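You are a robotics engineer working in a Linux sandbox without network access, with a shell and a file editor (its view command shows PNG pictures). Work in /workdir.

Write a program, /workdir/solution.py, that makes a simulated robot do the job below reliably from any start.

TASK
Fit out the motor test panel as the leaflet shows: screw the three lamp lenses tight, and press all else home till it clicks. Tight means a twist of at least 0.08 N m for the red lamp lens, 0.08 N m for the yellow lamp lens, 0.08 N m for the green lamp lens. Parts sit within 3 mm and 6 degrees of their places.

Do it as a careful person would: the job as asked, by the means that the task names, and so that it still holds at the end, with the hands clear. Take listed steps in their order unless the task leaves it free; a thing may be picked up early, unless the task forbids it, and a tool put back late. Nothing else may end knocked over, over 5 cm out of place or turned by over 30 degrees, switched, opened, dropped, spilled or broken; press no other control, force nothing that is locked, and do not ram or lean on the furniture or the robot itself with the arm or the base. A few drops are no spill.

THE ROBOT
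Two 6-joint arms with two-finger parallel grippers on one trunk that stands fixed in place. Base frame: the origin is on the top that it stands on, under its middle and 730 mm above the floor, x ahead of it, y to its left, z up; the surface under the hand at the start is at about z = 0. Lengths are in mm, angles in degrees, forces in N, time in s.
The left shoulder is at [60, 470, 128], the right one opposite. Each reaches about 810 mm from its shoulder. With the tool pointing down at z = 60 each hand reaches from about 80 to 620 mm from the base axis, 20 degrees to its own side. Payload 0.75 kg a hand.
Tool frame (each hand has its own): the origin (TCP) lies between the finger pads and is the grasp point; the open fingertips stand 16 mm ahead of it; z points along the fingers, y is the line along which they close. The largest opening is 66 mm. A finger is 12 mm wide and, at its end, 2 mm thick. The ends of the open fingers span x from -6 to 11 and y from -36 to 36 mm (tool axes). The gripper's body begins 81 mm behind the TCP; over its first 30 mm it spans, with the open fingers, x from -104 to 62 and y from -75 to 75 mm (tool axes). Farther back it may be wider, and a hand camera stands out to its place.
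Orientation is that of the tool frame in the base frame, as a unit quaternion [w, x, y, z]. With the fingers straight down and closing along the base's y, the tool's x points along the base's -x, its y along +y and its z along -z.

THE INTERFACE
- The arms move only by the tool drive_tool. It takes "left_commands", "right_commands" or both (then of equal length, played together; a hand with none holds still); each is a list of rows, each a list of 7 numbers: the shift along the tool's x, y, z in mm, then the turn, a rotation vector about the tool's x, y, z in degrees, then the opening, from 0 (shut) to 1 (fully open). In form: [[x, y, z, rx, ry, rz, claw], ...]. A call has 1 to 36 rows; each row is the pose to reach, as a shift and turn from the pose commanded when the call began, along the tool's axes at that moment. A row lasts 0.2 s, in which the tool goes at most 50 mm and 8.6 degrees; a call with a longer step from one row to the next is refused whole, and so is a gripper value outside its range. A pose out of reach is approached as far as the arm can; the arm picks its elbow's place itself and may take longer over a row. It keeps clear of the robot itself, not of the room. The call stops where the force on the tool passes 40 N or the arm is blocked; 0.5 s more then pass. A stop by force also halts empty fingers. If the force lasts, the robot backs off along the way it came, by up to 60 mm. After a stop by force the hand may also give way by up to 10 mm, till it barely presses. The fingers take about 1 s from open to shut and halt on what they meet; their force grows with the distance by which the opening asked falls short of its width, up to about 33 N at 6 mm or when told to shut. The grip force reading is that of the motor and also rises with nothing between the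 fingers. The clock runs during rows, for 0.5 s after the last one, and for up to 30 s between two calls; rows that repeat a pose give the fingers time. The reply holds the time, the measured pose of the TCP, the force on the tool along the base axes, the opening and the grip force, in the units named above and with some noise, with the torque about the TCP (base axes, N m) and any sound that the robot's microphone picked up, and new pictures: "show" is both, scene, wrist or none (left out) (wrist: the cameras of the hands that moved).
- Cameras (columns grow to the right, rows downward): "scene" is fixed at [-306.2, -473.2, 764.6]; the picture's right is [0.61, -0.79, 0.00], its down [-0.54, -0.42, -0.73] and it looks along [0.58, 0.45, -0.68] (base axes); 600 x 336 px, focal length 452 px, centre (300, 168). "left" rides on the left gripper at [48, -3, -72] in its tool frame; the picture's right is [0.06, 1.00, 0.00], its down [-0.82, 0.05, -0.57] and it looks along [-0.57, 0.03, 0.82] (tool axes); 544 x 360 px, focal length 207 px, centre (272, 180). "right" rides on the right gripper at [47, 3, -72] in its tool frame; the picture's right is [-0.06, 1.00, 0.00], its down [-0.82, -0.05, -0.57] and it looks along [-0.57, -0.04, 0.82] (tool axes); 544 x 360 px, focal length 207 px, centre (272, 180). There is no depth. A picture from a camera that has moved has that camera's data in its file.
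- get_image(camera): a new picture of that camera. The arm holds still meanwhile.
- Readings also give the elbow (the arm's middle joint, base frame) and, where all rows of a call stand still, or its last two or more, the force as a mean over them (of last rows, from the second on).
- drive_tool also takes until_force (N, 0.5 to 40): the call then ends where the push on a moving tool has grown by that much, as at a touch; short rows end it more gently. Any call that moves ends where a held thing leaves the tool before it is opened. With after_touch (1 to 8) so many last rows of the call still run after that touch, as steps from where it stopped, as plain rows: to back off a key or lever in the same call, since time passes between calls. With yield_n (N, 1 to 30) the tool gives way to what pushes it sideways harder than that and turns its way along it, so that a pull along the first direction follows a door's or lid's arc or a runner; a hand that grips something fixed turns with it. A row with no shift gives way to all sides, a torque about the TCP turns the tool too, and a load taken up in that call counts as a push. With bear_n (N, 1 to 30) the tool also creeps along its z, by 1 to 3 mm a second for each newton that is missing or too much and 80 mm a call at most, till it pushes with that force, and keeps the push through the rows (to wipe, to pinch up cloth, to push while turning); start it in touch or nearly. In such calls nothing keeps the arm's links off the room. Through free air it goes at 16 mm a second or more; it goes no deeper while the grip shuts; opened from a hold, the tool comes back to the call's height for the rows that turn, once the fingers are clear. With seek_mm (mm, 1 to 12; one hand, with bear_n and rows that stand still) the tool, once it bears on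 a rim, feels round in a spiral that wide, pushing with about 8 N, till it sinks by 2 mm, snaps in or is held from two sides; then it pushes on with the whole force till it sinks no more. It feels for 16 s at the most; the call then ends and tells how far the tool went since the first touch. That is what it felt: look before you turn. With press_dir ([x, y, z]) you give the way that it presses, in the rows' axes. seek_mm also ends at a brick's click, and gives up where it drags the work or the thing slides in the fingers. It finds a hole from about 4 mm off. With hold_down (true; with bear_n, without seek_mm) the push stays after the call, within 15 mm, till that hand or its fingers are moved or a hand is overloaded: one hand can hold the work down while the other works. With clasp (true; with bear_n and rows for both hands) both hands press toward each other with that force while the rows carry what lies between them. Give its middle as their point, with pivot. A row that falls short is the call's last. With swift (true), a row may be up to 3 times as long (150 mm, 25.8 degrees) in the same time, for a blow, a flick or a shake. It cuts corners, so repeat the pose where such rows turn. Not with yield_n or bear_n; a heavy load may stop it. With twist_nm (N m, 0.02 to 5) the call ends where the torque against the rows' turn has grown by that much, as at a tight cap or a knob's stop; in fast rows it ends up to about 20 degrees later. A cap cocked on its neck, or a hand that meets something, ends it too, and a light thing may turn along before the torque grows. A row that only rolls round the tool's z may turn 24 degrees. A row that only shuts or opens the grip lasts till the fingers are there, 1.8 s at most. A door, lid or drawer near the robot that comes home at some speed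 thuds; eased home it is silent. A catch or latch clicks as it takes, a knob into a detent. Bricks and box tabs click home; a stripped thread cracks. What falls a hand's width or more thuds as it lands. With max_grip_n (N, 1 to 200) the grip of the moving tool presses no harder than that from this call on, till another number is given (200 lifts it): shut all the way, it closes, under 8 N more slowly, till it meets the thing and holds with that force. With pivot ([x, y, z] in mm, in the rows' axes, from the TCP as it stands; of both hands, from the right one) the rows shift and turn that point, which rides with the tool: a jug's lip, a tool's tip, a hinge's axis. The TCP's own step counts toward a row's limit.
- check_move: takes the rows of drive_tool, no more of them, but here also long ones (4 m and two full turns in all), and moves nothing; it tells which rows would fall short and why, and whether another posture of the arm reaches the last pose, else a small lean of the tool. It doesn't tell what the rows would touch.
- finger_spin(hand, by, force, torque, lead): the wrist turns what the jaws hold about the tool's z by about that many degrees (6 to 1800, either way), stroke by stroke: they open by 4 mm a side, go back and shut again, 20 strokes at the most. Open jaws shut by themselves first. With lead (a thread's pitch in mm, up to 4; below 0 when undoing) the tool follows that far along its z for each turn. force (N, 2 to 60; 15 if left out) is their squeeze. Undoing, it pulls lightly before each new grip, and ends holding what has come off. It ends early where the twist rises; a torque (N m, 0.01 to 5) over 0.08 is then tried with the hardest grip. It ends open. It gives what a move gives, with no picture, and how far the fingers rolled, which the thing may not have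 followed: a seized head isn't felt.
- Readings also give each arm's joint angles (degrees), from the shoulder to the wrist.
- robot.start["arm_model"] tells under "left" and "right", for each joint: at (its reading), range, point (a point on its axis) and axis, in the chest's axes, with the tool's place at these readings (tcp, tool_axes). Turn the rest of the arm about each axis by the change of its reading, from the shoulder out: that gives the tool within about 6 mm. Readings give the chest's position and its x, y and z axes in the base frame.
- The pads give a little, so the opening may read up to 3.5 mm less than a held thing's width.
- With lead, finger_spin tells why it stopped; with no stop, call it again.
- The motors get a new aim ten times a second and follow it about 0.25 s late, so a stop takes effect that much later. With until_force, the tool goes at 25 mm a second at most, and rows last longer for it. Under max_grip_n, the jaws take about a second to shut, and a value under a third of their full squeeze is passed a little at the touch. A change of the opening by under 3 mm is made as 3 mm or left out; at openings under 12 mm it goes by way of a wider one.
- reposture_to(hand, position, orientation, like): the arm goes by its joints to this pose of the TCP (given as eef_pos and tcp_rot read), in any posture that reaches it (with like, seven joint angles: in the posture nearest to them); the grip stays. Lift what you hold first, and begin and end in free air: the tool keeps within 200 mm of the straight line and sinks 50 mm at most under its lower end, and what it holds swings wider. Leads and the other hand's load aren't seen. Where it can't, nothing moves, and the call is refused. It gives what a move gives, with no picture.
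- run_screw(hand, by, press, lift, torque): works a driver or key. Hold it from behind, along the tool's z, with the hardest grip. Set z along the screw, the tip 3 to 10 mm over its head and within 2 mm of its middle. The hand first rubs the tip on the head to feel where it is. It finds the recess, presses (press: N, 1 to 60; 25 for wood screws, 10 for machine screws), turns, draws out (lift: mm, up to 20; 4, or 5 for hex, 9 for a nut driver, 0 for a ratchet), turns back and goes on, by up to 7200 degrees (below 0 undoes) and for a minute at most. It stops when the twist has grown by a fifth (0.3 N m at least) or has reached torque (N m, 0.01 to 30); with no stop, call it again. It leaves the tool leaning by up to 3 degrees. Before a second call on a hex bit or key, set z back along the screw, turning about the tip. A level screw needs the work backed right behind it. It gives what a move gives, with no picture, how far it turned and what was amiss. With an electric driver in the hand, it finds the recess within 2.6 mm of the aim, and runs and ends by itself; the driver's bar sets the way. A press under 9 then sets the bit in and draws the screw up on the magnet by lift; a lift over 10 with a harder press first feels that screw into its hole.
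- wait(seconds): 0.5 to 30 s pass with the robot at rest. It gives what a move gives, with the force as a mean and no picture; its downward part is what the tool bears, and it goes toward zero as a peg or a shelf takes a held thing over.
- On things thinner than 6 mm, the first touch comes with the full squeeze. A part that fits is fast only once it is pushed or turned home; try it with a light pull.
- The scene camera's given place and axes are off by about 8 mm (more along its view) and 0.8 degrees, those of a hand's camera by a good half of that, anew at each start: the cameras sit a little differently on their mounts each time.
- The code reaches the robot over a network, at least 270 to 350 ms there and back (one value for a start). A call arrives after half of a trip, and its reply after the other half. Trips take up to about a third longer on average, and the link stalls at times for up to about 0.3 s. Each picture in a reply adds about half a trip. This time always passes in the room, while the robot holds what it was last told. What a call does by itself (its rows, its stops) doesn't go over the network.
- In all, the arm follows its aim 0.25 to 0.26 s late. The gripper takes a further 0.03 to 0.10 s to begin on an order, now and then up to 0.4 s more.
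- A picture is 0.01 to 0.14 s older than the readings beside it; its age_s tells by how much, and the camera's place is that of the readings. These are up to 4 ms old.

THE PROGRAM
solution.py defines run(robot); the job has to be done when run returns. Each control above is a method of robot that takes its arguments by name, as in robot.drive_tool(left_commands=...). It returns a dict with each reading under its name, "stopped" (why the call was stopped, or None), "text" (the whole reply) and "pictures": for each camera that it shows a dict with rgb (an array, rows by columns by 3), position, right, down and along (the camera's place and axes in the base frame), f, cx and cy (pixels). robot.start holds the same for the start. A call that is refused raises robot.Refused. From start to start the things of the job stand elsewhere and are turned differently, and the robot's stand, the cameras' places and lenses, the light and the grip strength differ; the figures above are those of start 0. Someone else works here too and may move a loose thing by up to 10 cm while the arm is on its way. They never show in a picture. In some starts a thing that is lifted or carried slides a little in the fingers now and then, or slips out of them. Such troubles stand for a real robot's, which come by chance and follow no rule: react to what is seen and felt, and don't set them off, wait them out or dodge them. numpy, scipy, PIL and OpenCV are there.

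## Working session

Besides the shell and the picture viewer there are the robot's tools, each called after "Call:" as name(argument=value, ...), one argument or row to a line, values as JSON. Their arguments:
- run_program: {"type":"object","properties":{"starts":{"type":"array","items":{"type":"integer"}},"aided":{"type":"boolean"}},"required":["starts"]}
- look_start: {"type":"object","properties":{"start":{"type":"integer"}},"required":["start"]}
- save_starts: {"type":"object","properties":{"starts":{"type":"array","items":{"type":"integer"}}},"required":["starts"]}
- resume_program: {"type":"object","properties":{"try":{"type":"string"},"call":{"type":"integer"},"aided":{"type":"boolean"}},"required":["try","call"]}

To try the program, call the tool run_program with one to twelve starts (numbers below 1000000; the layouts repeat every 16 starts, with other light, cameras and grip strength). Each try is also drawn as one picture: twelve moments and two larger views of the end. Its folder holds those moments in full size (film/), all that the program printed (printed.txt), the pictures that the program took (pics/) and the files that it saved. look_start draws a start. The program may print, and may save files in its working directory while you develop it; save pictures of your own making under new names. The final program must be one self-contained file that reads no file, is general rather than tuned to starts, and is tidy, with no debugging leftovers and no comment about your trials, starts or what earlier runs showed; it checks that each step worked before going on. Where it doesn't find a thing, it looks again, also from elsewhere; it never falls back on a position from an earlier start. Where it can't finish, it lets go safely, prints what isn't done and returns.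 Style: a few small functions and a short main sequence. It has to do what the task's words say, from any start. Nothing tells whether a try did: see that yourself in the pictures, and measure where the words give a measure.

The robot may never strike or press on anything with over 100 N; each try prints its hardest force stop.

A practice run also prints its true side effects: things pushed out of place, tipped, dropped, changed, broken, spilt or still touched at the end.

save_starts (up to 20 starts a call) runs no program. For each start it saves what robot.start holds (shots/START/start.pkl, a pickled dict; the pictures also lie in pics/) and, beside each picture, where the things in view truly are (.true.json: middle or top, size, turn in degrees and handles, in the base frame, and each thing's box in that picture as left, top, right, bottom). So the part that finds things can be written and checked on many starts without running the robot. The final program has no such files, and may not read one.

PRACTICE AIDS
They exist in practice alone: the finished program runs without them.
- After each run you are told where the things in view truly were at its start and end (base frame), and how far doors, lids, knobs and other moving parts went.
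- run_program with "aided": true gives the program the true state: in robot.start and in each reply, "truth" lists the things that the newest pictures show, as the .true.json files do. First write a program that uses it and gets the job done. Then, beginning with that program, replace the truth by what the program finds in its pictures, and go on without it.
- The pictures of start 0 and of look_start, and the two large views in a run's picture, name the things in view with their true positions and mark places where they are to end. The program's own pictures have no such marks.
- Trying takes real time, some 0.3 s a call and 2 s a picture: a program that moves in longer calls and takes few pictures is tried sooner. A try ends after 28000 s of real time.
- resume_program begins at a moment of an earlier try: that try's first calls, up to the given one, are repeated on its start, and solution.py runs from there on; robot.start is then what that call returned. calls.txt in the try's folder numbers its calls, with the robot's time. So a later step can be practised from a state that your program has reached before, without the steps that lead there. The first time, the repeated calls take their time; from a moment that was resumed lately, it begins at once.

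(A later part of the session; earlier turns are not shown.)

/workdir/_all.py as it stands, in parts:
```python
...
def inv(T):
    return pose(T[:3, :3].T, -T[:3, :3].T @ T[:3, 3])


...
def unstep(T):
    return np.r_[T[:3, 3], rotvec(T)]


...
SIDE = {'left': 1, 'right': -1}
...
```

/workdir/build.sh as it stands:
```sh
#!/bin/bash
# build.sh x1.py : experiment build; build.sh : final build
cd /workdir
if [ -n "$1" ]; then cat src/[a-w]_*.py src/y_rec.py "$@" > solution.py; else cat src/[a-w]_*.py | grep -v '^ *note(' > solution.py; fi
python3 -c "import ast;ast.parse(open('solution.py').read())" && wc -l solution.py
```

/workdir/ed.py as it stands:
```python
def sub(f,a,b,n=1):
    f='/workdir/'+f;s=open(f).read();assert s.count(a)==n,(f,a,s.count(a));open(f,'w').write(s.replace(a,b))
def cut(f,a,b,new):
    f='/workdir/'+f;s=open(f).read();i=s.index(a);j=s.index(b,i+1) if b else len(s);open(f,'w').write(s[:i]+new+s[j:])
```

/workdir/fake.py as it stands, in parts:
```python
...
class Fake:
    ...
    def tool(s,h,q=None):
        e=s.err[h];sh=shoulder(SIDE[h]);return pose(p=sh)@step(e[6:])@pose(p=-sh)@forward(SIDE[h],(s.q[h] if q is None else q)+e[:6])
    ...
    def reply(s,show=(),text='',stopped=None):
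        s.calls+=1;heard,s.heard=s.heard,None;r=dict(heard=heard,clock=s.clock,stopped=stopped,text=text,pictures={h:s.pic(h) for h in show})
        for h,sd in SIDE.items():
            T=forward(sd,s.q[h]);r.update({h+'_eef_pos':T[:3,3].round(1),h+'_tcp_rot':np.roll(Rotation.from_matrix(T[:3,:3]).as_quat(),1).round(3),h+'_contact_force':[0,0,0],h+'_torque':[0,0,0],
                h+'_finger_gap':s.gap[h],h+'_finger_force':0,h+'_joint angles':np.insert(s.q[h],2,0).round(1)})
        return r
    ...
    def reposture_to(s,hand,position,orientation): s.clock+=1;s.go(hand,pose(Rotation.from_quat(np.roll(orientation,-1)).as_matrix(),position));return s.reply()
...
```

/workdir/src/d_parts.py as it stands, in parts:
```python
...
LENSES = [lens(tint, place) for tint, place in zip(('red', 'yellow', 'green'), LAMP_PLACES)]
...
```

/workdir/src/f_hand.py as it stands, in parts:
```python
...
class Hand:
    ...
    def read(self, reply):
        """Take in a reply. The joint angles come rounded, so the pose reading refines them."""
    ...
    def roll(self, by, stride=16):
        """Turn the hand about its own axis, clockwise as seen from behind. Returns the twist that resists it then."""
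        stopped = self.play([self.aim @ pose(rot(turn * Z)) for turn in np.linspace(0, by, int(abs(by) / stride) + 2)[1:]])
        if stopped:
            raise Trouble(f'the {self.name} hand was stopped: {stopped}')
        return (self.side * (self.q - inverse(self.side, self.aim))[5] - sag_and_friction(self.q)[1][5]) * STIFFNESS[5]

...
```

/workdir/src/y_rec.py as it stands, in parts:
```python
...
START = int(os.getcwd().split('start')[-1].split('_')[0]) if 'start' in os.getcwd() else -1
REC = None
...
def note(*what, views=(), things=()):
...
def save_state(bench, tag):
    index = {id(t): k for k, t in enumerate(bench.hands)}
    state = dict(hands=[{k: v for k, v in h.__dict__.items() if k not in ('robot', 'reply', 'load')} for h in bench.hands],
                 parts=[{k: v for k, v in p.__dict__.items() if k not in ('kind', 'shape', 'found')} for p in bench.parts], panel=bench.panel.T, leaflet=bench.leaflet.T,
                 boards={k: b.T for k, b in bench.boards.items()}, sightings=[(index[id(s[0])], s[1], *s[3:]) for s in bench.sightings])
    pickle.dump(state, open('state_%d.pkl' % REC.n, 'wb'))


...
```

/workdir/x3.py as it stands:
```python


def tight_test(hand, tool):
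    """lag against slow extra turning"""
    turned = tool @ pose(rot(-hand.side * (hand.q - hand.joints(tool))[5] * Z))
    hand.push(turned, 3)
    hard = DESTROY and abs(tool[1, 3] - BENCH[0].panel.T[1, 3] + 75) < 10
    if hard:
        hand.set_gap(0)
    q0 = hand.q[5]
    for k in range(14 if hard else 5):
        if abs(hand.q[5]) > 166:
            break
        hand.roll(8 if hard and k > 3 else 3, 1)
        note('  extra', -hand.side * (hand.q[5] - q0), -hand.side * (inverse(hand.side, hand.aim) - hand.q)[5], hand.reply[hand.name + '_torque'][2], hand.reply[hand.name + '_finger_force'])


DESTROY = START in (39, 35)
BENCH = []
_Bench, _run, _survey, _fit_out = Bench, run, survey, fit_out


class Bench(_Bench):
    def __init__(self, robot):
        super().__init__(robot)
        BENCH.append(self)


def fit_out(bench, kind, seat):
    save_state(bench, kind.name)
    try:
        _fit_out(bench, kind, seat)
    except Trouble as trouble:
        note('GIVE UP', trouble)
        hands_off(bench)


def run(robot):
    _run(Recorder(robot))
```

```bash
cd /workdir; cat src/k_look.py src/y_rec.py; cat fake.py dry.py
```

```text
# ---------------------------------------------------------------- going about and looking
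def park(bench, hand):
    """Take a hand out of the other one's way."""
    home = hand.joints(pointing_down((270, hand.side * 440, 260)))
    if np.abs(hand.q - home)[:3].max() > 8:
        hand.fly(Space(bench.things()).route(hand, home, hand.gap))


def travel(bench, hand, T, gap=None, show='none'):
    for other in bench.hands:
        if other is not hand and other.side * other.T[1, 3] < 330 - min(hand.side * T[1, 3], 0) and hand.side * T[1, 3] < 330:
            park(bench, other)
    hand.fly(Space(bench.things()).route(hand, hand.joints(T), max(hand.gap, gap or 0)), gap, show)


def look_from(bench, hand, T, gap=FULL_GAP):
    travel(bench, hand, T, gap, 'wrist')
    return hand.look()


def viewpoints(bench, hand, place, distance):
    """Tool poses from which the hand's camera has a clear view of a place, with their joint positions."""
    turns = [pointing_down((0, 0, 0), yaw, lean) for yaw in range(0, 360, 30) for lean in (0, 18, -18, 35, -35)]
    tools = np.array([shifted(T, place - apply(T, (12, aside, distance))) for T in turns for aside in (-55, 0, 55)])
    qs = hand.joints(tools)
    good = np.flatnonzero((joint_room(qs) > 3) & (Space(bench.things()).free_room(hand, qs, FULL_GAP) > 5))
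    fixtures = [thing for thing in bench.fixtures() if thing not in bench.boards.values()]
    good = [k for k in good if not any(thing.shape.blocks(apply(inv(thing.T), (tools[k] @ hand.mount)[:3, 3]), apply(inv(thing.T), [place + 12 * Z]), 0)
                                       for thing in fixtures)]
    return tools[good], qs[good]


def look_at(bench, place, distance=85, count=2):
    """Views of a place from different sides, by the hand that is nearer to it if that can."""
    hands = sorted(bench.hands, key=lambda hand: hand.side * (40 - place[1]))
    for hand, farther in itertools.product(hands, (0, 45)):
        tools, qs = viewpoints(bench, hand, place, distance + farther)
        if len(tools) >= 2 * count:
            break
    else:
        return []
    sights, views = unit((tools @ hand.mount)[:, :3, 3] - place), []
    cost = 150 * (1 + tools[:, 2, 2]) + 150 * np.maximum(0.85 - sights[:, 2], 0) + 40 * hand.setbacks_near(qs)
    cost += bench.chance.uniform(0, 12, len(tools))
    for _ in range(count):
        k = np.argmin(cost + np.abs(qs - hand.q).max(1) / 3)
        views.append(look_from(bench, hand, tools[k]))
        cost = cost + 4 * np.maximum(34 - angle(sights, sights[k]), 0)
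    return views


def sight_panel(bench, view, reach=0):
    """Use a view of the panel to refine what is known about the arms."""
    guess = slide(PANEL, bench.panel.T, [view], reach, spacing=6)[1] if reach else bench.panel.T
    return bench.sight(view, fit_panel(view, [guess], bench.standing()))


def find_panel_again(bench, hand):
    """Look for the panel from above, round the place where it was."""
    (x, y), yaw = bench.panel.T[:2, 3], rotvec(bench.panel.T)[2]
    for dx, dy in ((0, 40), (-50, -30), (30, 110)):
        view = look_from(bench, hand, pointing_down((x + dx, y + hand.side * dy, 270)), None)
        found = fit_panel(view, hunt(PANEL, (x - 120, x + 120), (y - 120, y + 120), yaw + np.arange(-24, 25, 4), [view]), bench.standing())
        if found.match > 0.6 and found.count > 120:
            return view, found
    raise Trouble('the panel is not to be seen')


def check_panel(bench, view):
    """Make sure that the panel is where it was, and follow it if it is not."""
    place = apply(inv(bench.panel.T), view.hand.T[:3, 3] * (1, 1, 0) + SOCKET_TOP * Z)
    found = fit_panel(view, [bench.panel.T], bench.standing())
    note('panel', found.match, found.count, apply(found.T, place) - apply(bench.panel.T, place))
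    unsure = found.match < 0.5 and found.count > 120
    if unsure:
        view, found = find_panel_again(bench, view.hand)
    moved = np.linalg.norm((apply(found.T, place) - apply(bench.panel.T, place))[:2])
    if found.match > 0.6 and found.count > 120 and moved > 3.8 - 2.5 * view.hand.T[2, 2] ** 2:
        note('PANEL MOVED', unstep(found.T), unstep(bench.panel.T))
        bench.move_panel(levelled(found.T))
    bench.sight(view, found)
    if unsure or moved > 8:
        raise Trouble('the panel was not where it had been')


def sweep(hand, places):
    """Views from high over the bench."""
    views = []
    for x, y in places:
        hand.fly([hand.joints(pointing_down((x, hand.side * y, 270)))], FULL_GAP, 'wrist')
        views.append(hand.look())
    return views


def meet_panel(bench, hand):
    """Find the panel from above, then look at it from enough sides to know the arm."""
    for place in ((300, 90), (260, 30), (340, 150), (290, 0), (240, 170), (350, 70)):
        view = sweep(hand, [place])[0]
        xs, ys = [bench.panel.T[k, 3] + np.array([-60, 60]) for k in (0, 1)] if bench.panel else [(200, 420), (-180, 240)]
        if bench.sight(view, fit_panel(view, hunt(PANEL, xs, ys, (-10, -6, -2, 2, 6, 10), [view]))):
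            break
    else:
        raise Trouble(f'the {hand.name} hand does not find the panel')
    bench.balance(hand, [hand.renewed(view)])
    bench.leaflet = bench.leaflet or Thing(LEAFLET, pose(p=bench.panel.T[:3, 3] + 245 * X))
    tools, qs = viewpoints(bench, hand, apply(bench.panel.T, (-15, hand.side * 30, 45)), 115)
    seen, views = [view.q], []
    for _ in range(8):
        novelty = np.min([np.minimum(np.linalg.norm((qs - q) * (1, 1, 1, 1.5, 1.5, 0.7), axis=1), 60) for q in seen], 0)
        k = np.argmax(novelty - np.abs(qs - hand.q).max(1) / 8)
        seen.append(qs[k])
        view = look_from(bench, hand, tools[k])
        views += [view] if sight_panel(bench, view, 15) else []
        if len(views) == 4:
            return bench.balance(hand, [hand.renewed(view) for view in views])
    raise Trouble(f'the {hand.name} camera does not show the panel clearly')


ZONE = [(430, 240), (300, 240), (170, 250), (200, 450), (320, 450), (440, 450)]


def survey(bench):
    """Get to know the cameras, the arms and all that is on the bench."""
    views = []
    for hand in bench.hands:
        own = sweep(hand, ZONE)
        hand.find_mount(own)
        views += own
    for hand in bench.hands:
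        meet_panel(bench, hand)
        views += sweep(hand, [(420, 110), (150, 110)])
        hand.fly([hand.joints(pointing_down((270, hand.side * 440, 260)))])
    for view in views:
        sight_panel(bench, view.hand.renewed(view), 8)
    views = [view.hand.renewed(view) for view in views]
    bench.find_furniture(views)
    bench.find_lost(views)
    note('survey', [part.kind.name for part in bench.parts if part.state == 'lost'], [unstep(thing.T) for thing in bench.fixtures()[1:]])


def stands_in(part, T):
    """Whether a part stands straight in or over the seat at T."""
    off, tilt = part.T[:3, 3] - T[:3, 3], angle(part.T[:3, 2], T[:3, 2])
    return np.linalg.norm(off[:2]) < 4 and off[2] < part.kind.entry + 3 and (tilt < 12 or part.kind is FUSE and tilt > 168)


def seek(bench, part, seat):
    """Look for a lost part where it was last, then farther and farther from there. It may have dropped into its seat."""
    side = 1 if part.kind in (BLACK_CAPACITOR, WHITE_CAPACITOR, FUSE, COVER) else -1
    last = (bench.boards[side] if part.T is None else part).middle * (1, 1, 0) + 20 * Z
    places = sorted(np.array(list(itertools.product((150, 310, 470), range(-640, 641, 160), [20.0]))), key=lambda place: np.linalg.norm(place - last))
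    views = []
    for place in [last] + places:
        views += look_at(bench, place, 160)
        bench.find_lost(views[-4:], (6, PANEL_TOP + 4) if part.T is not None else (6,))
        note('seek', part.kind.name, place, part.state)
        if part.state != 'lost':
            part.state = 'placed' if stands_in(part, bench.panel.T @ seat) else 'loose'
            return
    bench.ruled_out = []
    raise Trouble(f'the {part.kind.name} is nowhere to be seen')


import os, pickle, time
np.set_printoptions(suppress=True, precision=2, linewidth=200)
START = int(os.getcwd().split('start')[-1].split('_')[0]) if 'start' in os.getcwd() else -1
REC = None
NOTE_N = [0]


def _dots(im, v, things, M):
    for t in things:
        s = outline(t.shape, t.T, v, spacing=2)
        if not len(s):
            continue
        u, _ = v.pixels(apply(t.T, s[:, :3]))
        g, su = find_edges(t.shape, s, u, v, 2)
        for p, a, b in zip(u @ M[:, :2].T + M[:, 2], g, su):
            cv2.circle(im, tuple(np.round(p).astype(int)), 1, (0, 255, 255) if abs(a) < .8 and b > .3 else (255, 0, 255), -1)
    return im


def _crop(v, things, w=50, size=240):
    uv, z = v.pixels(things[0].middle[None])
    w = max(w * .7, np.linalg.norm(np.ptp(things[0].shape.corners, axis=0)) * .65)
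    sc = size / (2 * v.f * w / max(z[0], 30))
    M = np.array([[sc, 0, size / 2 - sc * uv[0, 0]], [0, sc, size / 2 - sc * uv[0, 1]]])
    im = np.clip(255 * (np.clip(v.rgb * v.balance, 0, 255) / 255) ** .8, 0, 255).astype(np.uint8)
    return _dots(cv2.warpAffine(im, M, (size, size), flags=cv2.INTER_CUBIC), v, things, M)


def note(*what, views=(), things=()):
    text = ' '.join(('%.2f' % w if isinstance(w, (float, np.floating)) else ' '.join(str(w).split()).replace('[ ', '[')) for w in what)
    line = '%d %.0fs %s' % (REC.n if REC else 0, REC.clock if REC else 0, text)
    if REC and REC.live:
        open('notes.txt', 'a').write(line + '\n')
    else:
        print(line)
    for v in views:
        os.makedirs('n', exist_ok=True)
        im = _crop(v, things)
        cv2.putText(im, line[:34], (2, 12), 0, .42, (255, 255, 255))
        NOTE_N[0] += 1
        cv2.imwrite('n/%04d_%04d.jpg' % (REC.n if REC else 0, NOTE_N[0]), im[..., ::-1])


class Recorder:
    """Logs every call and its reply."""
    live = True

    def __init__(self, robot):
        global REC
        REC, self.robot, self.n, self.clock, self.Refused = self, robot, 0, 0, robot.Refused
        self.file, self.start, self.truth = open('rec.pkl', 'wb'), robot.start, {}
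        self.keep('start', {}, robot.start)

    def keep(self, name, args, reply):
        slim = dict(reply) if isinstance(reply, dict) else reply
        if isinstance(reply, dict):
            self.clock = reply.get('clock', self.clock)
            slim['pictures'] = {k: {**p, 'rgb': cv2.imencode('.png', np.asarray(p['rgb']))[1]} for k, p in (reply.get('pictures') or {}).items()}
            self.truth = reply.get('truth', self.truth)
            extra = [l for l in reply.get('text', '').split('\n') if l and not l.startswith(("stops so far", 'left_', 'right_', 'clock', 'chest', 'left joints', 'right joints'))]
            if extra and name not in ('start', 'get_image'):
                note('   >', name, ' | '.join(e[:260] for e in extra if 'picture' not in e and 'truth' not in e[:8])) if any('picture' not in e and 'truth' not in e[:8] for e in extra) else None
        pickle.dump((name, args, slim), self.file)
        self.file.flush()

    def __getattr__(self, name):
        def call(**args):
            try:
                reply = getattr(self.robot, name)(**args)
            except self.robot.Refused as refusal:
                note('   > REFUSED', name, refusal)
                self.keep(name, args, str(refusal))
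                raise
            self.n += 1
            self.keep(name, args, reply)
            return reply
        return call


def save_state(bench, tag):
    index = {id(t): k for k, t in enumerate(bench.hands)}
    state = dict(hands=[{k: v for k, v in h.__dict__.items() if k not in ('robot', 'reply', 'load')} for h in bench.hands],
                 parts=[{k: v for k, v in p.__dict__.items() if k not in ('kind', 'shape', 'found')} for p in bench.parts], panel=bench.panel.T, leaflet=bench.leaflet.T,
                 boards={k: b.T for k, b in bench.boards.items()}, sightings=[(index[id(s[0])], s[1], *s[3:]) for s in bench.sightings])
    pickle.dump(state, open('state_%d.pkl' % REC.n, 'wb'))


def load_state(robot, path):
    state, bench = pickle.load(open(path, 'rb')), Bench.__new__(Bench)
    bench.parts = [Part(kind) for kind in LEAFLET_ORDER for _ in kind.seats]
    for p, d in zip(bench.parts, state['parts']):
        p.__dict__.update(d)
    bench.hands, bench.ruled_out, bench.chance = [], [], np.random.default_rng(0)
    for d in state['hands']:
        h = Hand.__new__(Hand)
        h.__dict__.update({'shunned': [], 'goal': d['q'], 'aim_known': True, **d}, robot=robot, reply={}, clicked=False, load=None)
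        bench.hands.append(h)
    bench.trunk, bench.panel, bench.leaflet = Thing(TRUNK, np.eye(4)), Thing(PANEL, state['panel']), Thing(LEAFLET, state['leaflet'])
    bench.boards = {1: Thing(FUSE_BOARD, state['boards'][1]), -1: Thing(RELAY_BOARD, state['boards'][-1])}
    bench.sightings = [(bench.hands[s[0]], s[1], bench.panel, *s[2:]) for s in state['sightings']]
    return bench
"""kinematic stand-in for the robot, for dry runs of the logic"""
import sys,os,pickle,time
import numpy as np
def make(ns,layout,seed=0):
    globals().update({k:v for k,v in ns.items() if not k.startswith('__')})
    return Fake(layout,seed)
COL=dict(red=(200,40,40),orange=(230,110,20),yellow=(220,180,30),green=(20,150,60),blue=(60,90,170),brass=(170,130,50),tan=(190,155,110),dark=(30,30,30),light=(225,222,200),grey=(165,165,165),white=(235,235,235))
def render(things,cam,f=206.6,W=544,H=360):
    u,v=np.meshgrid(np.arange(W)+.5-272,np.arange(H)+.5-180);d=np.stack([u/f,v/f,np.ones_like(u)],-1).astype(np.float32)
    dz=d@cam[2,:3].astype(np.float32);zb=np.where(dz<-1e-3,-cam[2,3]/np.minimum(dz,-1e-3),1e5);im=np.zeros((H,W,3),np.float32)+(75,105,88)
    for t in things:
        C=inv(cam)@t.T
        for k,p in enumerate(t.shape):
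            P=apply(C,p.points)
            if P[:,2].max()<5: continue
            uv=P[:,:2]/np.maximum(P[:,2:],1)*f+(272,180);lo=np.clip(uv.min(0)-1,0,(W,H)).astype(int);hi=np.clip(uv.max(0)+2,0,(W,H)).astype(int)
            if (hi<=lo).any(): continue
            S=np.s_[lo[1]:hi[1],lo[0]:hi[0]]
            m=np.zeros((hi[1]-lo[1],hi[0]-lo[0]),np.uint8)
            col=np.array(COL[p.tint or getattr(t,'bare','grey')],float)
            if t.shape is COVER.shape and k==1: col=np.array((120,125,130.))
            if p.facing is not None:
                n=C[:3,:3]@p.facing;dd=n@P[0]
                if dd>=0 or P[:,2].min()<5: continue
                cv2.fillConvexPoly(m,np.round((cv2.convexHull((uv-lo-.5).astype(np.float32))[:,0])*16).astype(np.int32),1,shift=4)
                z=dd/(d[S]@n)-.3;ok=(m>0)&(z<zb[S])&(z>0);im[S][ok]=col;zb[S][ok]=z[ok];continue
            if P[:,2].min()>5: cv2.fillConvexPoly(m,np.round(cv2.convexHull((uv-lo-.5).astype(np.float32))[:,0]).astype(np.int32),1);m=cv2.dilate(m,np.ones((3,3)))
            else: m[:]=1
            ii=np.nonzero(m);pl=(p.planes@inv(C)).astype(np.float32);a=d[S][ii]@pl[:,:3].T;tt=-pl[:,3]/np.where(a==0,1e-9,a)
            tin=np.where(a<0,tt,-1e9);kk=tin.argmax(1);z=tin.max(1);ok=(z<np.where(a>0,tt,1e9).min(1))&(z>3)&(z<zb[S][ii])
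            sh=.72+.28*(pl[:,:3]@cam[2,:3]);jj=(ii[0][ok],ii[1][ok]);im[S][jj]=col*sh[kk[ok],None];zb[S][jj]=z[ok]
    return np.clip(cv2.GaussianBlur(im,(0,0),.8)+np.random.randn(H,W,1)*2,0,255).astype(np.uint8)
class Fake:
    class Refused(Exception): pass
    def __init__(s,layout,seed):
        s.rng=r=np.random.default_rng(seed);s.clock=0;s.calls=0;s.pics=0;s.hits=set();s.heard=None;s.stop=None;s.trouble=float(os.environ.get('TROUBLE',0));s.moved=0;s.rolled={}
        PT,parts,a,b,l=layout
        s.panel=Thing(PANEL,PT);s.fix=[s.panel,Thing(FUSE_BOARD,a),Thing(RELAY_BOARD,b),Thing(LEAFLET,l),Thing(TRUNK,np.eye(4))]
        for t,c in zip(s.fix,('grey','tan','tan','white','dark')): t.bare=c
        s.parts=[]
        for kind,T in zip([k for k in LEAFLET_ORDER for _ in k.seats],parts):
            t=Thing(kind.shape,T);t.kind=kind;t.home=False;s.parts.append(t)
        s.err={h:USUAL_ERRORS+ERROR_SPREAD*r.normal(size=12)*.8 for h in SIDE};s.q={};s.cmd={};s.gap={h:66. for h in SIDE};s.held={h:None for h in SIDE};s.mount={};s.nom={};s.dmount={}
        for h,sd in SIDE.items():
            s.q[h]=inverse(sd,pointing_down((325,sd*140,250)));s.cmd[h]=forward(sd,s.q[h])
            s.nom[h]=squared(pose(np.array([[.06*sd,1,0],[-.82,.05*sd,-.57],[-.57,.03*sd,.82]]).T,(48,-3*sd,-72)));s.mount[h]=s.nom[h]@step(r.normal(size=6)*(2,2,4,.2,.2,.2))
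        s.start=s.reply(list(SIDE))
    def tool(s,h,q=None):
        e=s.err[h];sh=shoulder(SIDE[h]);return pose(p=sh)@step(e[6:])@pose(p=-sh)@forward(SIDE[h],(s.q[h] if q is None else q)+e[:6])
    def pic(s,h):
        s.pics+=1;T=s.tool(h);fg=Thing(finger_shape(round(s.gap[h])),T);fg.bare='dark';C=forward(SIDE[h],s.q[h])@s.nom[h]
        return dict(rgb=render(s.fix+s.parts+[fg],T@s.mount[h]),position=C[:3,3],right=C[:3,0],down=C[:3,1],along=C[:3,2],f=206.6,cx=272,cy=180)
    def reply(s,show=(),text='',stopped=None):
        s.calls+=1;heard,s.heard=s.heard,None;r=dict(heard=heard,clock=s.clock,stopped=stopped,text=text,pictures={h:s.pic(h) for h in show})
        for h,sd in SIDE.items():
            T=forward(sd,s.q[h]);r.update({h+'_eef_pos':T[:3,3].round(1),h+'_tcp_rot':np.roll(Rotation.from_matrix(T[:3,:3]).as_quat(),1).round(3),h+'_contact_force':[0,0,0],h+'_torque':[0,0,0],
                h+'_finger_gap':s.gap[h],h+'_finger_force':0,h+'_joint angles':np.insert(s.q[h],2,0).round(1)})
        return r
    def go(s,h,T,exact=False):
        q=inverse(SIDE[h],T)
        for _ in range(2): qq=q+sag_and_friction(q if _==0 else qq)[0]
        if joint_room(qq)<-9: s.hit('joint limit %s'%qq.round())
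        before=s.tool(h);s.q[h]=qq+s.rng.normal(size=6)*.05;s.cmd[h]=T
        if s.held[h]:
            t,L=s.held[h];old=t.T;P=s.tool(h)@L;floor=None
            for seat in t.kind.seats:
                S=s.panel.T@seat;d=np.linalg.norm((P-S)[:2,3])
                if d<12 and P[2,3]<S[2,3]+t.kind.entry:
                    if t.kind in LENSES:
                        r=s.rolled[t]=s.rolled.get(t,0)+max(0,unstep(inv(before)@s.tool(h))[5]);floor=S[2,3]+max(0,5.8*(1-r/1000))
                        if r>1000: s.stop='twist';t.home=True
                    elif d<2.5:
                        floor=S[2,3]
                        if P[2,3]<floor-4 and not t.home: t.home=True;s.heard='snap'
                    else: floor=S[2,3]+t.kind.entry
            if floor is None and np.linalg.norm((P-old)[:2,3])<3: floor=P[2,3]-Space([x for x in s.fix[1:3]]).above(apply(P,t.shape.corners),0).min() if not t.kind.stands else None
            if floor is not None and P[2,3]<floor:
                e=s.err[h];sh=shoulder(SIDE[h]);s.q[h]=inverse(SIDE[h],inv(pose(p=sh)@step(e[6:])@pose(p=-sh))@shifted(s.tool(h),(floor-P[2,3])*Z))-e[:6]
            t.T=s.tool(h)@L
            if t.T[2,3]>90 and s.rng.random()<s.trouble*.012:
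                if s.rng.random()<.6: s.held[h]=(t,step(s.rng.normal(size=6)*(2,0,2,0,6,0))@L);print('   ** slide',s.calls,t.kind.name)
                else: s.held[h]=None;s.gap[h]=0;s.toss(t,40);s.stop='it left the tool';print('   ** drop',s.calls,t.kind.name,t.middle.round())
        elif s.trouble and s.moved<2:
            for t in s.parts:
                if not t.home and 60<np.linalg.norm(t.middle-s.tool(h)[:3,3])<75 and t.middle[2]<35 and s.rng.random()<.05: s.moved+=1;s.toss(t,100);print('   ** moved',s.calls,t.kind.name)
    def toss(s,t,r):
        sp=Space([x for x in s.fix+s.parts if x is not t])
        for k in range(500):
            T=pose(rot(s.rng.uniform(0,360)*Z)@t.kind.attitudes[0],t.middle+s.rng.uniform(-r-k/5,r+k/5,3)*.7);P=apply(T,skin(t.shape.corners,5));hs=P[:,2]-sp.above(P,0)
            if np.ptp(hs)<.5 and hs[0]<35: t.T=shifted(T,(hs[0]-P[:,2].min())*Z);return
    def hit(s,w):
        if (w,s.calls//3) not in s.hits: s.hits.add((w,s.calls//3));print('   !! call',s.calls,w)
    def collide(s,h):
        T=s.tool(h);P=apply(T,np.vstack([both_fingers(np.vstack([FINGERTIP,FINGER]),s.gap[h]),PALM]));P=P[P[:,2]<280]
        for t in s.fix+s.parts:
            if s.held[h] and t is s.held[h][0] or not len(P): continue
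            L=apply(inv(t.T),P);L=L[np.linalg.norm(L-t.shape.middle,axis=1)<np.linalg.norm(np.ptp(t.shape.corners,axis=0))/2]
            if len(L) and any(((L@t.shape[k].planes[:,:3].T+t.shape[k].planes[:,3]).max(1)<-3.5).any() for k in t.shape.solids): s.hit('%s hand in %s'%(h,t.kind.name if hasattr(t,'kind') else t.bare))
    def claw(s,h,c):
        g=66*c
        if s.held[h]:
            if g>s.gap[h]+1: s.release(h);s.gap[h]=g
            return
        if g<s.gap[h]-1:
            T=s.tool(h)
            for t in s.parts:
                pts=apply(inv(T)@t.T,np.vstack([skin(t.shape[k].points,2.5) for k in t.shape.solids])) if np.linalg.norm(t.middle-T[:3,3])<70 else np.zeros((0,3))
                pts=pts[(pts[:,0]>-3)&(pts[:,0]<10)&(pts[:,2]<16)&(pts[:,2]>-5)&(abs(pts[:,1])<s.gap[h]/2+1)]
                if len(pts)>3 and np.ptp(pts[:,1])>g:
                    s.gap[h]=np.ptp(pts[:,1])-1.5;s.held[h]=(t,shifted(inv(T)@t.T,-(pts[:,1].min()+pts[:,1].max())/2*Y));t.T=T@s.held[h][1];return
        s.gap[h]=g
    def release(s,h):
        t=s.held[h][0];s.held[h]=None
        for seat in t.kind.seats:
            S=s.panel.T@seat
            if np.linalg.norm((t.T-S)[:2,3])<4 and abs(t.T[2,3]-S[2,3])<25: t.T=S if t.home else shifted(S,(t.T-S)[2,3]*Z);return
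        for st in t.kind.stands:
            S=s.fix[2].T@st
            if np.linalg.norm((t.T-S)[:3,3])<6: t.T=pose(levelled(t.T)[:3,:3],S[:3,3]);return
        P=apply(t.T,t.shape.corners);z=Space([x for x in s.fix+s.parts if x is not t]).above(P,0).min();t.T=shifted(t.T,-z*Z)
        if abs(z)>5: s.hit('dropped %s by %.0f'%(t.kind.name,z))
    def reposture_to(s,hand,position,orientation): s.clock+=1;s.go(hand,pose(Rotation.from_quat(np.roll(orientation,-1)).as_matrix(),position));return s.reply()
    def get_image(s,camera): s.calls+=1;s.clock+=.5;return dict(pictures={camera:s.pic(camera)})
    def wait(s,seconds): s.clock+=seconds;return s.reply()
    def finger_spin(s,hand,**k):
        s.clock+=20;s.claw(hand,0);g=s.gap[hand];s.claw(hand,(g+8)/66);return s.reply(text='tight',stopped='twist')
    def drive_tool(s,left_commands=None,right_commands=None,show='none',**k):
        h='left' if left_commands else 'right';rows=left_commands or right_commands;T0=s.cmd[h];last=np.eye(4)
        assert 1<=len(rows)<=36
        for r in rows:
            S=step(np.array(r[:6],float));d=unstep(inv(last)@S);last=S
            assert np.linalg.norm(d[:3])<=50 and (np.linalg.norm(d[3:])<=8.6 or abs(d[:5]).max()<1e-3 and abs(d[5])<24) and 0<=r[6]<=1,(d,r)
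            s.go(h,T0@S);s.claw(h,r[6]);s.clock+=.2
            s.collide(h)
            stop,s.stop=s.stop,None
            if stop and (stop!='twist' or 'twist_nm' in k): s.cmd[h]=forward(SIDE[h],s.q[h]);return s.reply(stopped=stop)
        s.clock+=.85
        return s.reply([h] if show!='none' else [])
import sys,os,pickle,time,shutil
s=int(sys.argv[1]);d='/workdir/dry/start%d'%s;shutil.rmtree(d,ignore_errors=True);os.makedirs(d)
sys.path.insert(0,'/workdir');import fake
os.chdir(d);ns={};exec(compile(open('/workdir/solution.py').read(),'/workdir/solution.py','exec'),ns)
if 'Recorder' in ns: ns['Recorder'].live=len(sys.argv)<3
R=fake.make(ns,pickle.load(open('/workdir/layouts/%d.pkl'%(s%16),'rb')),s)
ns['run'](R)
print('start',s,'calls',R.calls,'pics',R.pics,'clock',round(R.clock),'cpu',round(time.process_time()),'not home',[p.kind.name for p in R.parts if not p.home])
```

```bash
cd /workdir; python3 - <<'E'
from ed import *
s=open('x3.py').read()
i=s.index('BENCH = []')
s='''

def tight_test(hand, part, tool):
    """turn back in small steps, then on again"""
    if START % 4:
        return ''
    for by in [-1] * 8 + [-2] * 4 + [2] * 4 + [1] * 10:
        twist = hand.roll(by)
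        note('  extra', by, -hand.side * hand.q[5], twist + 0.05, hand.reply[hand.name + '_torque'][2], hand.gap)
    return ''


'''+s[i:]
open('x3.py','w').write(s)
s=open('fake.py').read()
s=s.replace("def reposture_to(s,hand,position,orientation):","def reposture_to(s,hand,position,orientation,like=None):")
s=s.replace("""r=s.rolled[t]=s.rolled.get(t,0)+max(0,unstep(inv(before)@s.tool(h))[5]);floor=S[2,3]+max(0,5.8*(1-r/1000))
                        if r>1000: s.stop='twist';t.home=True""","""r=s.rolled[t]=s.rolled.get(t,0)+unstep(inv(before)@s.tool(h))[5];floor=S[2,3]+max(0,5.8*(1-r/1100))
                        if r>1100: t.home=True;s.q[h][5]+=SIDE[h]*min(r-1100,1.6);s.rolled[t]=1100""")
open('fake.py','w').write(s)
E
./build.sh x3.py; (time python3 dry.py 7) > dry_7.txt 2>&1 & (cd /workdir; sleep 3; TROUBLE=1 python3 dry.py 2 > dry_2.txt 2>&1); wait; tail -n 30 dry_7.txt dry_2.txt
```

```text
1759 solution.py
==> dry_7.txt <==
the red lamp lens has not taken the thread; trying again
the red lamp lens has not taken the thread; trying again
the red lamp lens has not taken the thread; trying again
the red lamp lens has not taken the thread; trying again
the red lamp lens has not taken the thread; trying again
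   !! call 639 left hand in grey
the yellow lamp lens has not taken the thread; trying again
   !! call 696 left hand in grey
the yellow lamp lens has not taken the thread; trying again
   !! call 750 left hand in grey
the yellow lamp lens has not taken the thread; trying again
   !! call 819 left hand in grey
   !! call 840 left hand in grey
the yellow lamp lens has not taken the thread; trying again
   !! call 876 left hand in grey
the yellow lamp lens has not taken the thread; trying again
   !! call 938 left hand in grey
the yellow lamp lens has not taken the thread; trying again
the green lamp lens has not taken the thread; trying again
the green lamp lens has not taken the thread; trying again
the green lamp lens has not taken the thread; trying again
the green lamp lens has not taken the thread; trying again
the green lamp lens has not taken the thread; trying again
the green lamp lens has not taken the thread; trying again
All parts are home and the lenses are tight.
start 7 calls 1374 pics 277 clock 2642 cpu 256 not home ['red lamp lens', 'yellow lamp lens', 'green lamp lens']

real	4m22.488s
user	4m11.364s
sys	0m4.849s

==> dry_2.txt <==
the red lamp lens has not taken the thread; trying again
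the red lamp lens has not taken the thread; trying again
the red lamp lens has not taken the thread; trying again
   !! call 771 right hand in grey
the yellow lamp lens has not taken the thread; trying again
   !! call 862 right hand in grey
the yellow lamp lens has not taken the thread; trying again
   !! call 936 right hand in grey
the yellow lamp lens has not taken the thread; trying again
   !! call 1000 right hand in tan
   !! call 1012 right hand in grey
the yellow lamp lens has not taken the thread; trying again
   !! call 1060 right hand in grey
   !! call 1072 right hand in grey
the yellow lamp lens is not tight yet; trying again
   !! call 1123 right hand in grey
the yellow lamp lens is not tight yet; trying again
   !! call 1166 right hand in grey
the yellow lamp lens is not tight yet; trying again
   !! call 1209 right hand in grey
the yellow lamp lens is not tight yet; trying again
   !! call 1254 right hand in grey
the green lamp lens has not taken the thread; trying again
the green lamp lens has not taken the thread; trying again
the green lamp lens has not taken the thread; trying again
the green lamp lens has not taken the thread; trying again
the green lamp lens has not taken the thread; trying again
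the green lamp lens has not taken the thread; trying again
All parts are home and the lenses are tight.
start 2 calls 1669 pics 304 clock 3243 cpu 286 not home ['red lamp lens', 'green lamp lens']
```

```bash
cd /workdir; grep -v "   find" dry/start7/notes.txt | grep -n "HOME\|TROUBLE" | head -20; grep -v "   find" dry/start7/notes.txt | awk '/HOME link/{c++} c>=3' | head -70 | cut -c1-200; grep tinted dry/start7/notes.txt | awk '{print $NF}' | sort -n | head
```

```text
47:47 128s HOME black capacitor
72:77 205s HOME white capacitor
97:108 280s HOME orange relay
112:125 325s HOME blue timer
128:142 368s HOME fuse
142:157 406s HOME fuse
166:186 473s HOME fuse
179:200 509s HOME fuse cover
194:217 557s HOME link plug
210:234 604s HOME link plug
236:268 689s HOME link plug
261:322 788s TROUBLE the red lamp lens has not taken the thread
285:375 878s TROUBLE the red lamp lens has not taken the thread
309:429 970s TROUBLE the red lamp lens has not taken the thread
342:495 1086s TROUBLE the red lamp lens has not taken the thread
366:548 1178s TROUBLE the red lamp lens has not taken the thread
389:600 1268s TROUBLE the red lamp lens has not taken the thread
423:674 1405s TROUBLE the yellow lamp lens has not taken the thread
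446:730 1509s TROUBLE the yellow lamp lens has not taken the thread
469:785 1610s TROUBLE the yellow lamp lens has not taken the thread
268 689s HOME link plug
270 695s locate red lamp lens 0.98 80 [333.95 -195.48 22. ] 0.87 [0.31 0.12 -0.05]
270 695s tinted red lamp lens 0.98 0.99
270 695s take 0.29 right [333.44 -195.79 32.83] 20.57 27 43.00
271 700s last look 0.99 42 [-0.27 -0.03 0.03]
273 703s at grip [-0.23 -0.48 0.02 0.05 0.1 -0.16] [0 0 0]
274 705s shut 25.30 27 [0.2 0.08 -0.18 0.02 -0.03 -0.02] [0 0 0]
275 707s in hand 0.98 0.98 50 0.98 51 [-0.9 0.06 -0.57 0.38 -1.02 0.05] [-1.29 0.08 -0.23 0.38 0.14 -0.16]
275 707s deliver 0.09 True [259.19 67.59 59.4 ] 19.19 43.00
276 710s in hand 0.98 0.97 50 0.98 51 [0.01 0.01 0.02 0.16 -0.15 0.32] [-0.44 0.03 0.32 0.1 1.34 -0.08]
276 710s panel 0.70 113 [-0.01 -0.06 0.32]
277 712s above [0.05 -0.3 8.64 -0.12 0.02 -0.02] [0 0 0]
279 716s feel 0 [-1.98 -5.74 6.04 -2.24 0.79 0.1 ] [0 0 0]
284 730s panel 0.92 144 [-0.12 0.06 -0.25]
284 730s over seat 0.99 52 [-0.1 0.11 6.37] 0.46
288 737s stroke 0 
293 744s stroke 0 
298 751s stroke 0 
304 759s turn 1088 -0.04 [-1.87 2.8 -0.02] [0 0 0] 0 25.30
305 760s turn 1096 -0.08 [-1.91 3.4 -0.13] [0 0 0] 0 25.30
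305 760s stroke 0 
310 768s stroke 0 
316 777s stroke 0 
322 788s panel 0.88 279 [0.03 0.1 0.02]
322 788s over seat 0.98 97 [-0.08 0.04 6.15] 0.04
322 788s TROUBLE the red lamp lens has not taken the thread
326 794s locate red lamp lens 0.99 98 [259.51 68.52 55.96] 0.23 [0.02 -0.01 0.2 ]
326 794s tinted red lamp lens 0.99 0.99
326 794s take 0.00 left [260.81 66.25 63.26] 0.23 27 43.00
327 797s last look 0.99 51 [-0.09 0.05 -0.15]
329 800s at grip [0.39 -0.3 -0.32 -0.1 0.02 0.09] [0 0 0]
330 802s shut 25.30 27 [0.02 -0.12 0.38 -0.09 0.03 0.04] [0 0 0]
331 804s in hand 0.97 0.97 47 0.97 47 [-0.75 -0.01 -0.42 -0.06 0.23 0.13] [-0.78 -0.02 -0.4 -0.11 0.3 0.12]
331 804s deliver 0.00 True [260.48 66.8 56.93] 0.44 43.00
332 805s in hand 0.97 0.97 47 0.97 47 [-0. -0. 0. -0.01 -0.02 0.22] [-0.17 0.01 0.2 0. 0.29 0.12]
332 805s panel 0.93 179 [0.08 -0.04 -0.69]
333 807s above [-0.18 -0.51 9.51 -0.13 0.05 -0.01] [0 0 0]
335 811s feel 0 [-1.27 4.14 5.92 1.42 0.69 0.12] [0 0 0]
339 822s panel 0.92 145 [-0.03 0.09 -0.28]
339 822s over seat 0.99 52 [-0.06 0.16 6.09] 0.38
344 831s turn 78 -0.06 [-2.58 3.42 -0.41] [0 0 0] 0 25.30
344 831s stroke 0 
349 839s stroke 0 
354 846s stroke 0 
359 853s stroke 0 
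364 861s stroke 0 
369 868s stroke 0 
375 878s panel 0.93 113 [-0.14 0.09 0.06]
375 878s over seat 0.99 97 [-0.04 0.12 5.36] 0.13
375 878s TROUBLE the red lamp lens has not taken the thread
379 884s locate red lamp lens 0.98 99 [259.43 68.53 55.32] 0.47 [-0.08 0.01 0.36]
379 884s tinted red lamp lens 0.98 0.98
379 884s take 0.00 left [260.66 66.2 62.62] 0.47 27 43.00
380 888s last look 0.99 51 [0.09 -0.06 -0.24]
382 892s at grip [0.19 0.13 -0.18 0.15 -0.12 -0.13] [0 0 0]
383 893s shut 25.30 27 [-0.41 0.14 0.27 -0. -0. -0.06] [0 0 0]
384 895s in hand 0.95 0.95 47 0.98 47 [-0.18 0.02 0.07 0.28 2.18 0.17] [1. 0.01 -1.05 0.24 -0.64 -0.08]
384 895s deliver 0.00 True [260.51 66.66 57.36] 2.38 43.00
385 897s in hand 0.95 0.94 47 0.98 47 [-0. -0.01 -0.02 0.09 0.01 0.44] [1.1 -0.01 -1.05 -0.06 -2.63 -0.12]
385 897s panel 0.94 180 [0.2 0.01 -0.76]
386 899s above [-0.45 0.14 9.86 0.03 0.07 0.08] [0 0 0]
388 903s feel 0 [-1.59 4.22 4.8 1.46 0.69 0.07] [0 0 0]
392 913s panel 0.92 145 [-0.08 -0. -0.3 ]
392 913s over seat 0.98 52 [-0.13 -0.01 5.56] 0.24
396 920s stroke 0 
401 928s stroke 0 
407 936s stroke 0 
412 944s stroke 0 
418 952s turn 1088 -0.06 [-2.28 3.15 0. ] [0 0 0] 0 25.29
418 952s stroke 0 
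0.67
0.70
0.73
0.73
0.74
0.75
0.77
0.78
0.78
0.80
```

```bash
cd /workdir; python3 - <<'E'
s=open('x3.py').read()
s=s.replace('''    save_state(bench, kind.name)
''','''    save_state(bench, kind.name)
    if REC.clock > LIMIT or (ONLY and kind not in ONLY):
        return
''').replace("BENCH = []","LIMIT, ONLY = 2000, None\nBENCH = []")
open('x3.py','w').write(s)
open('x4.py','w').write(s.replace("LIMIT, ONLY = 2000, None","LIMIT, ONLY = 700, LENSES").replace("START % 4","START % 2"))
E
./build.sh x4.py
```

```text
1762 solution.py
```

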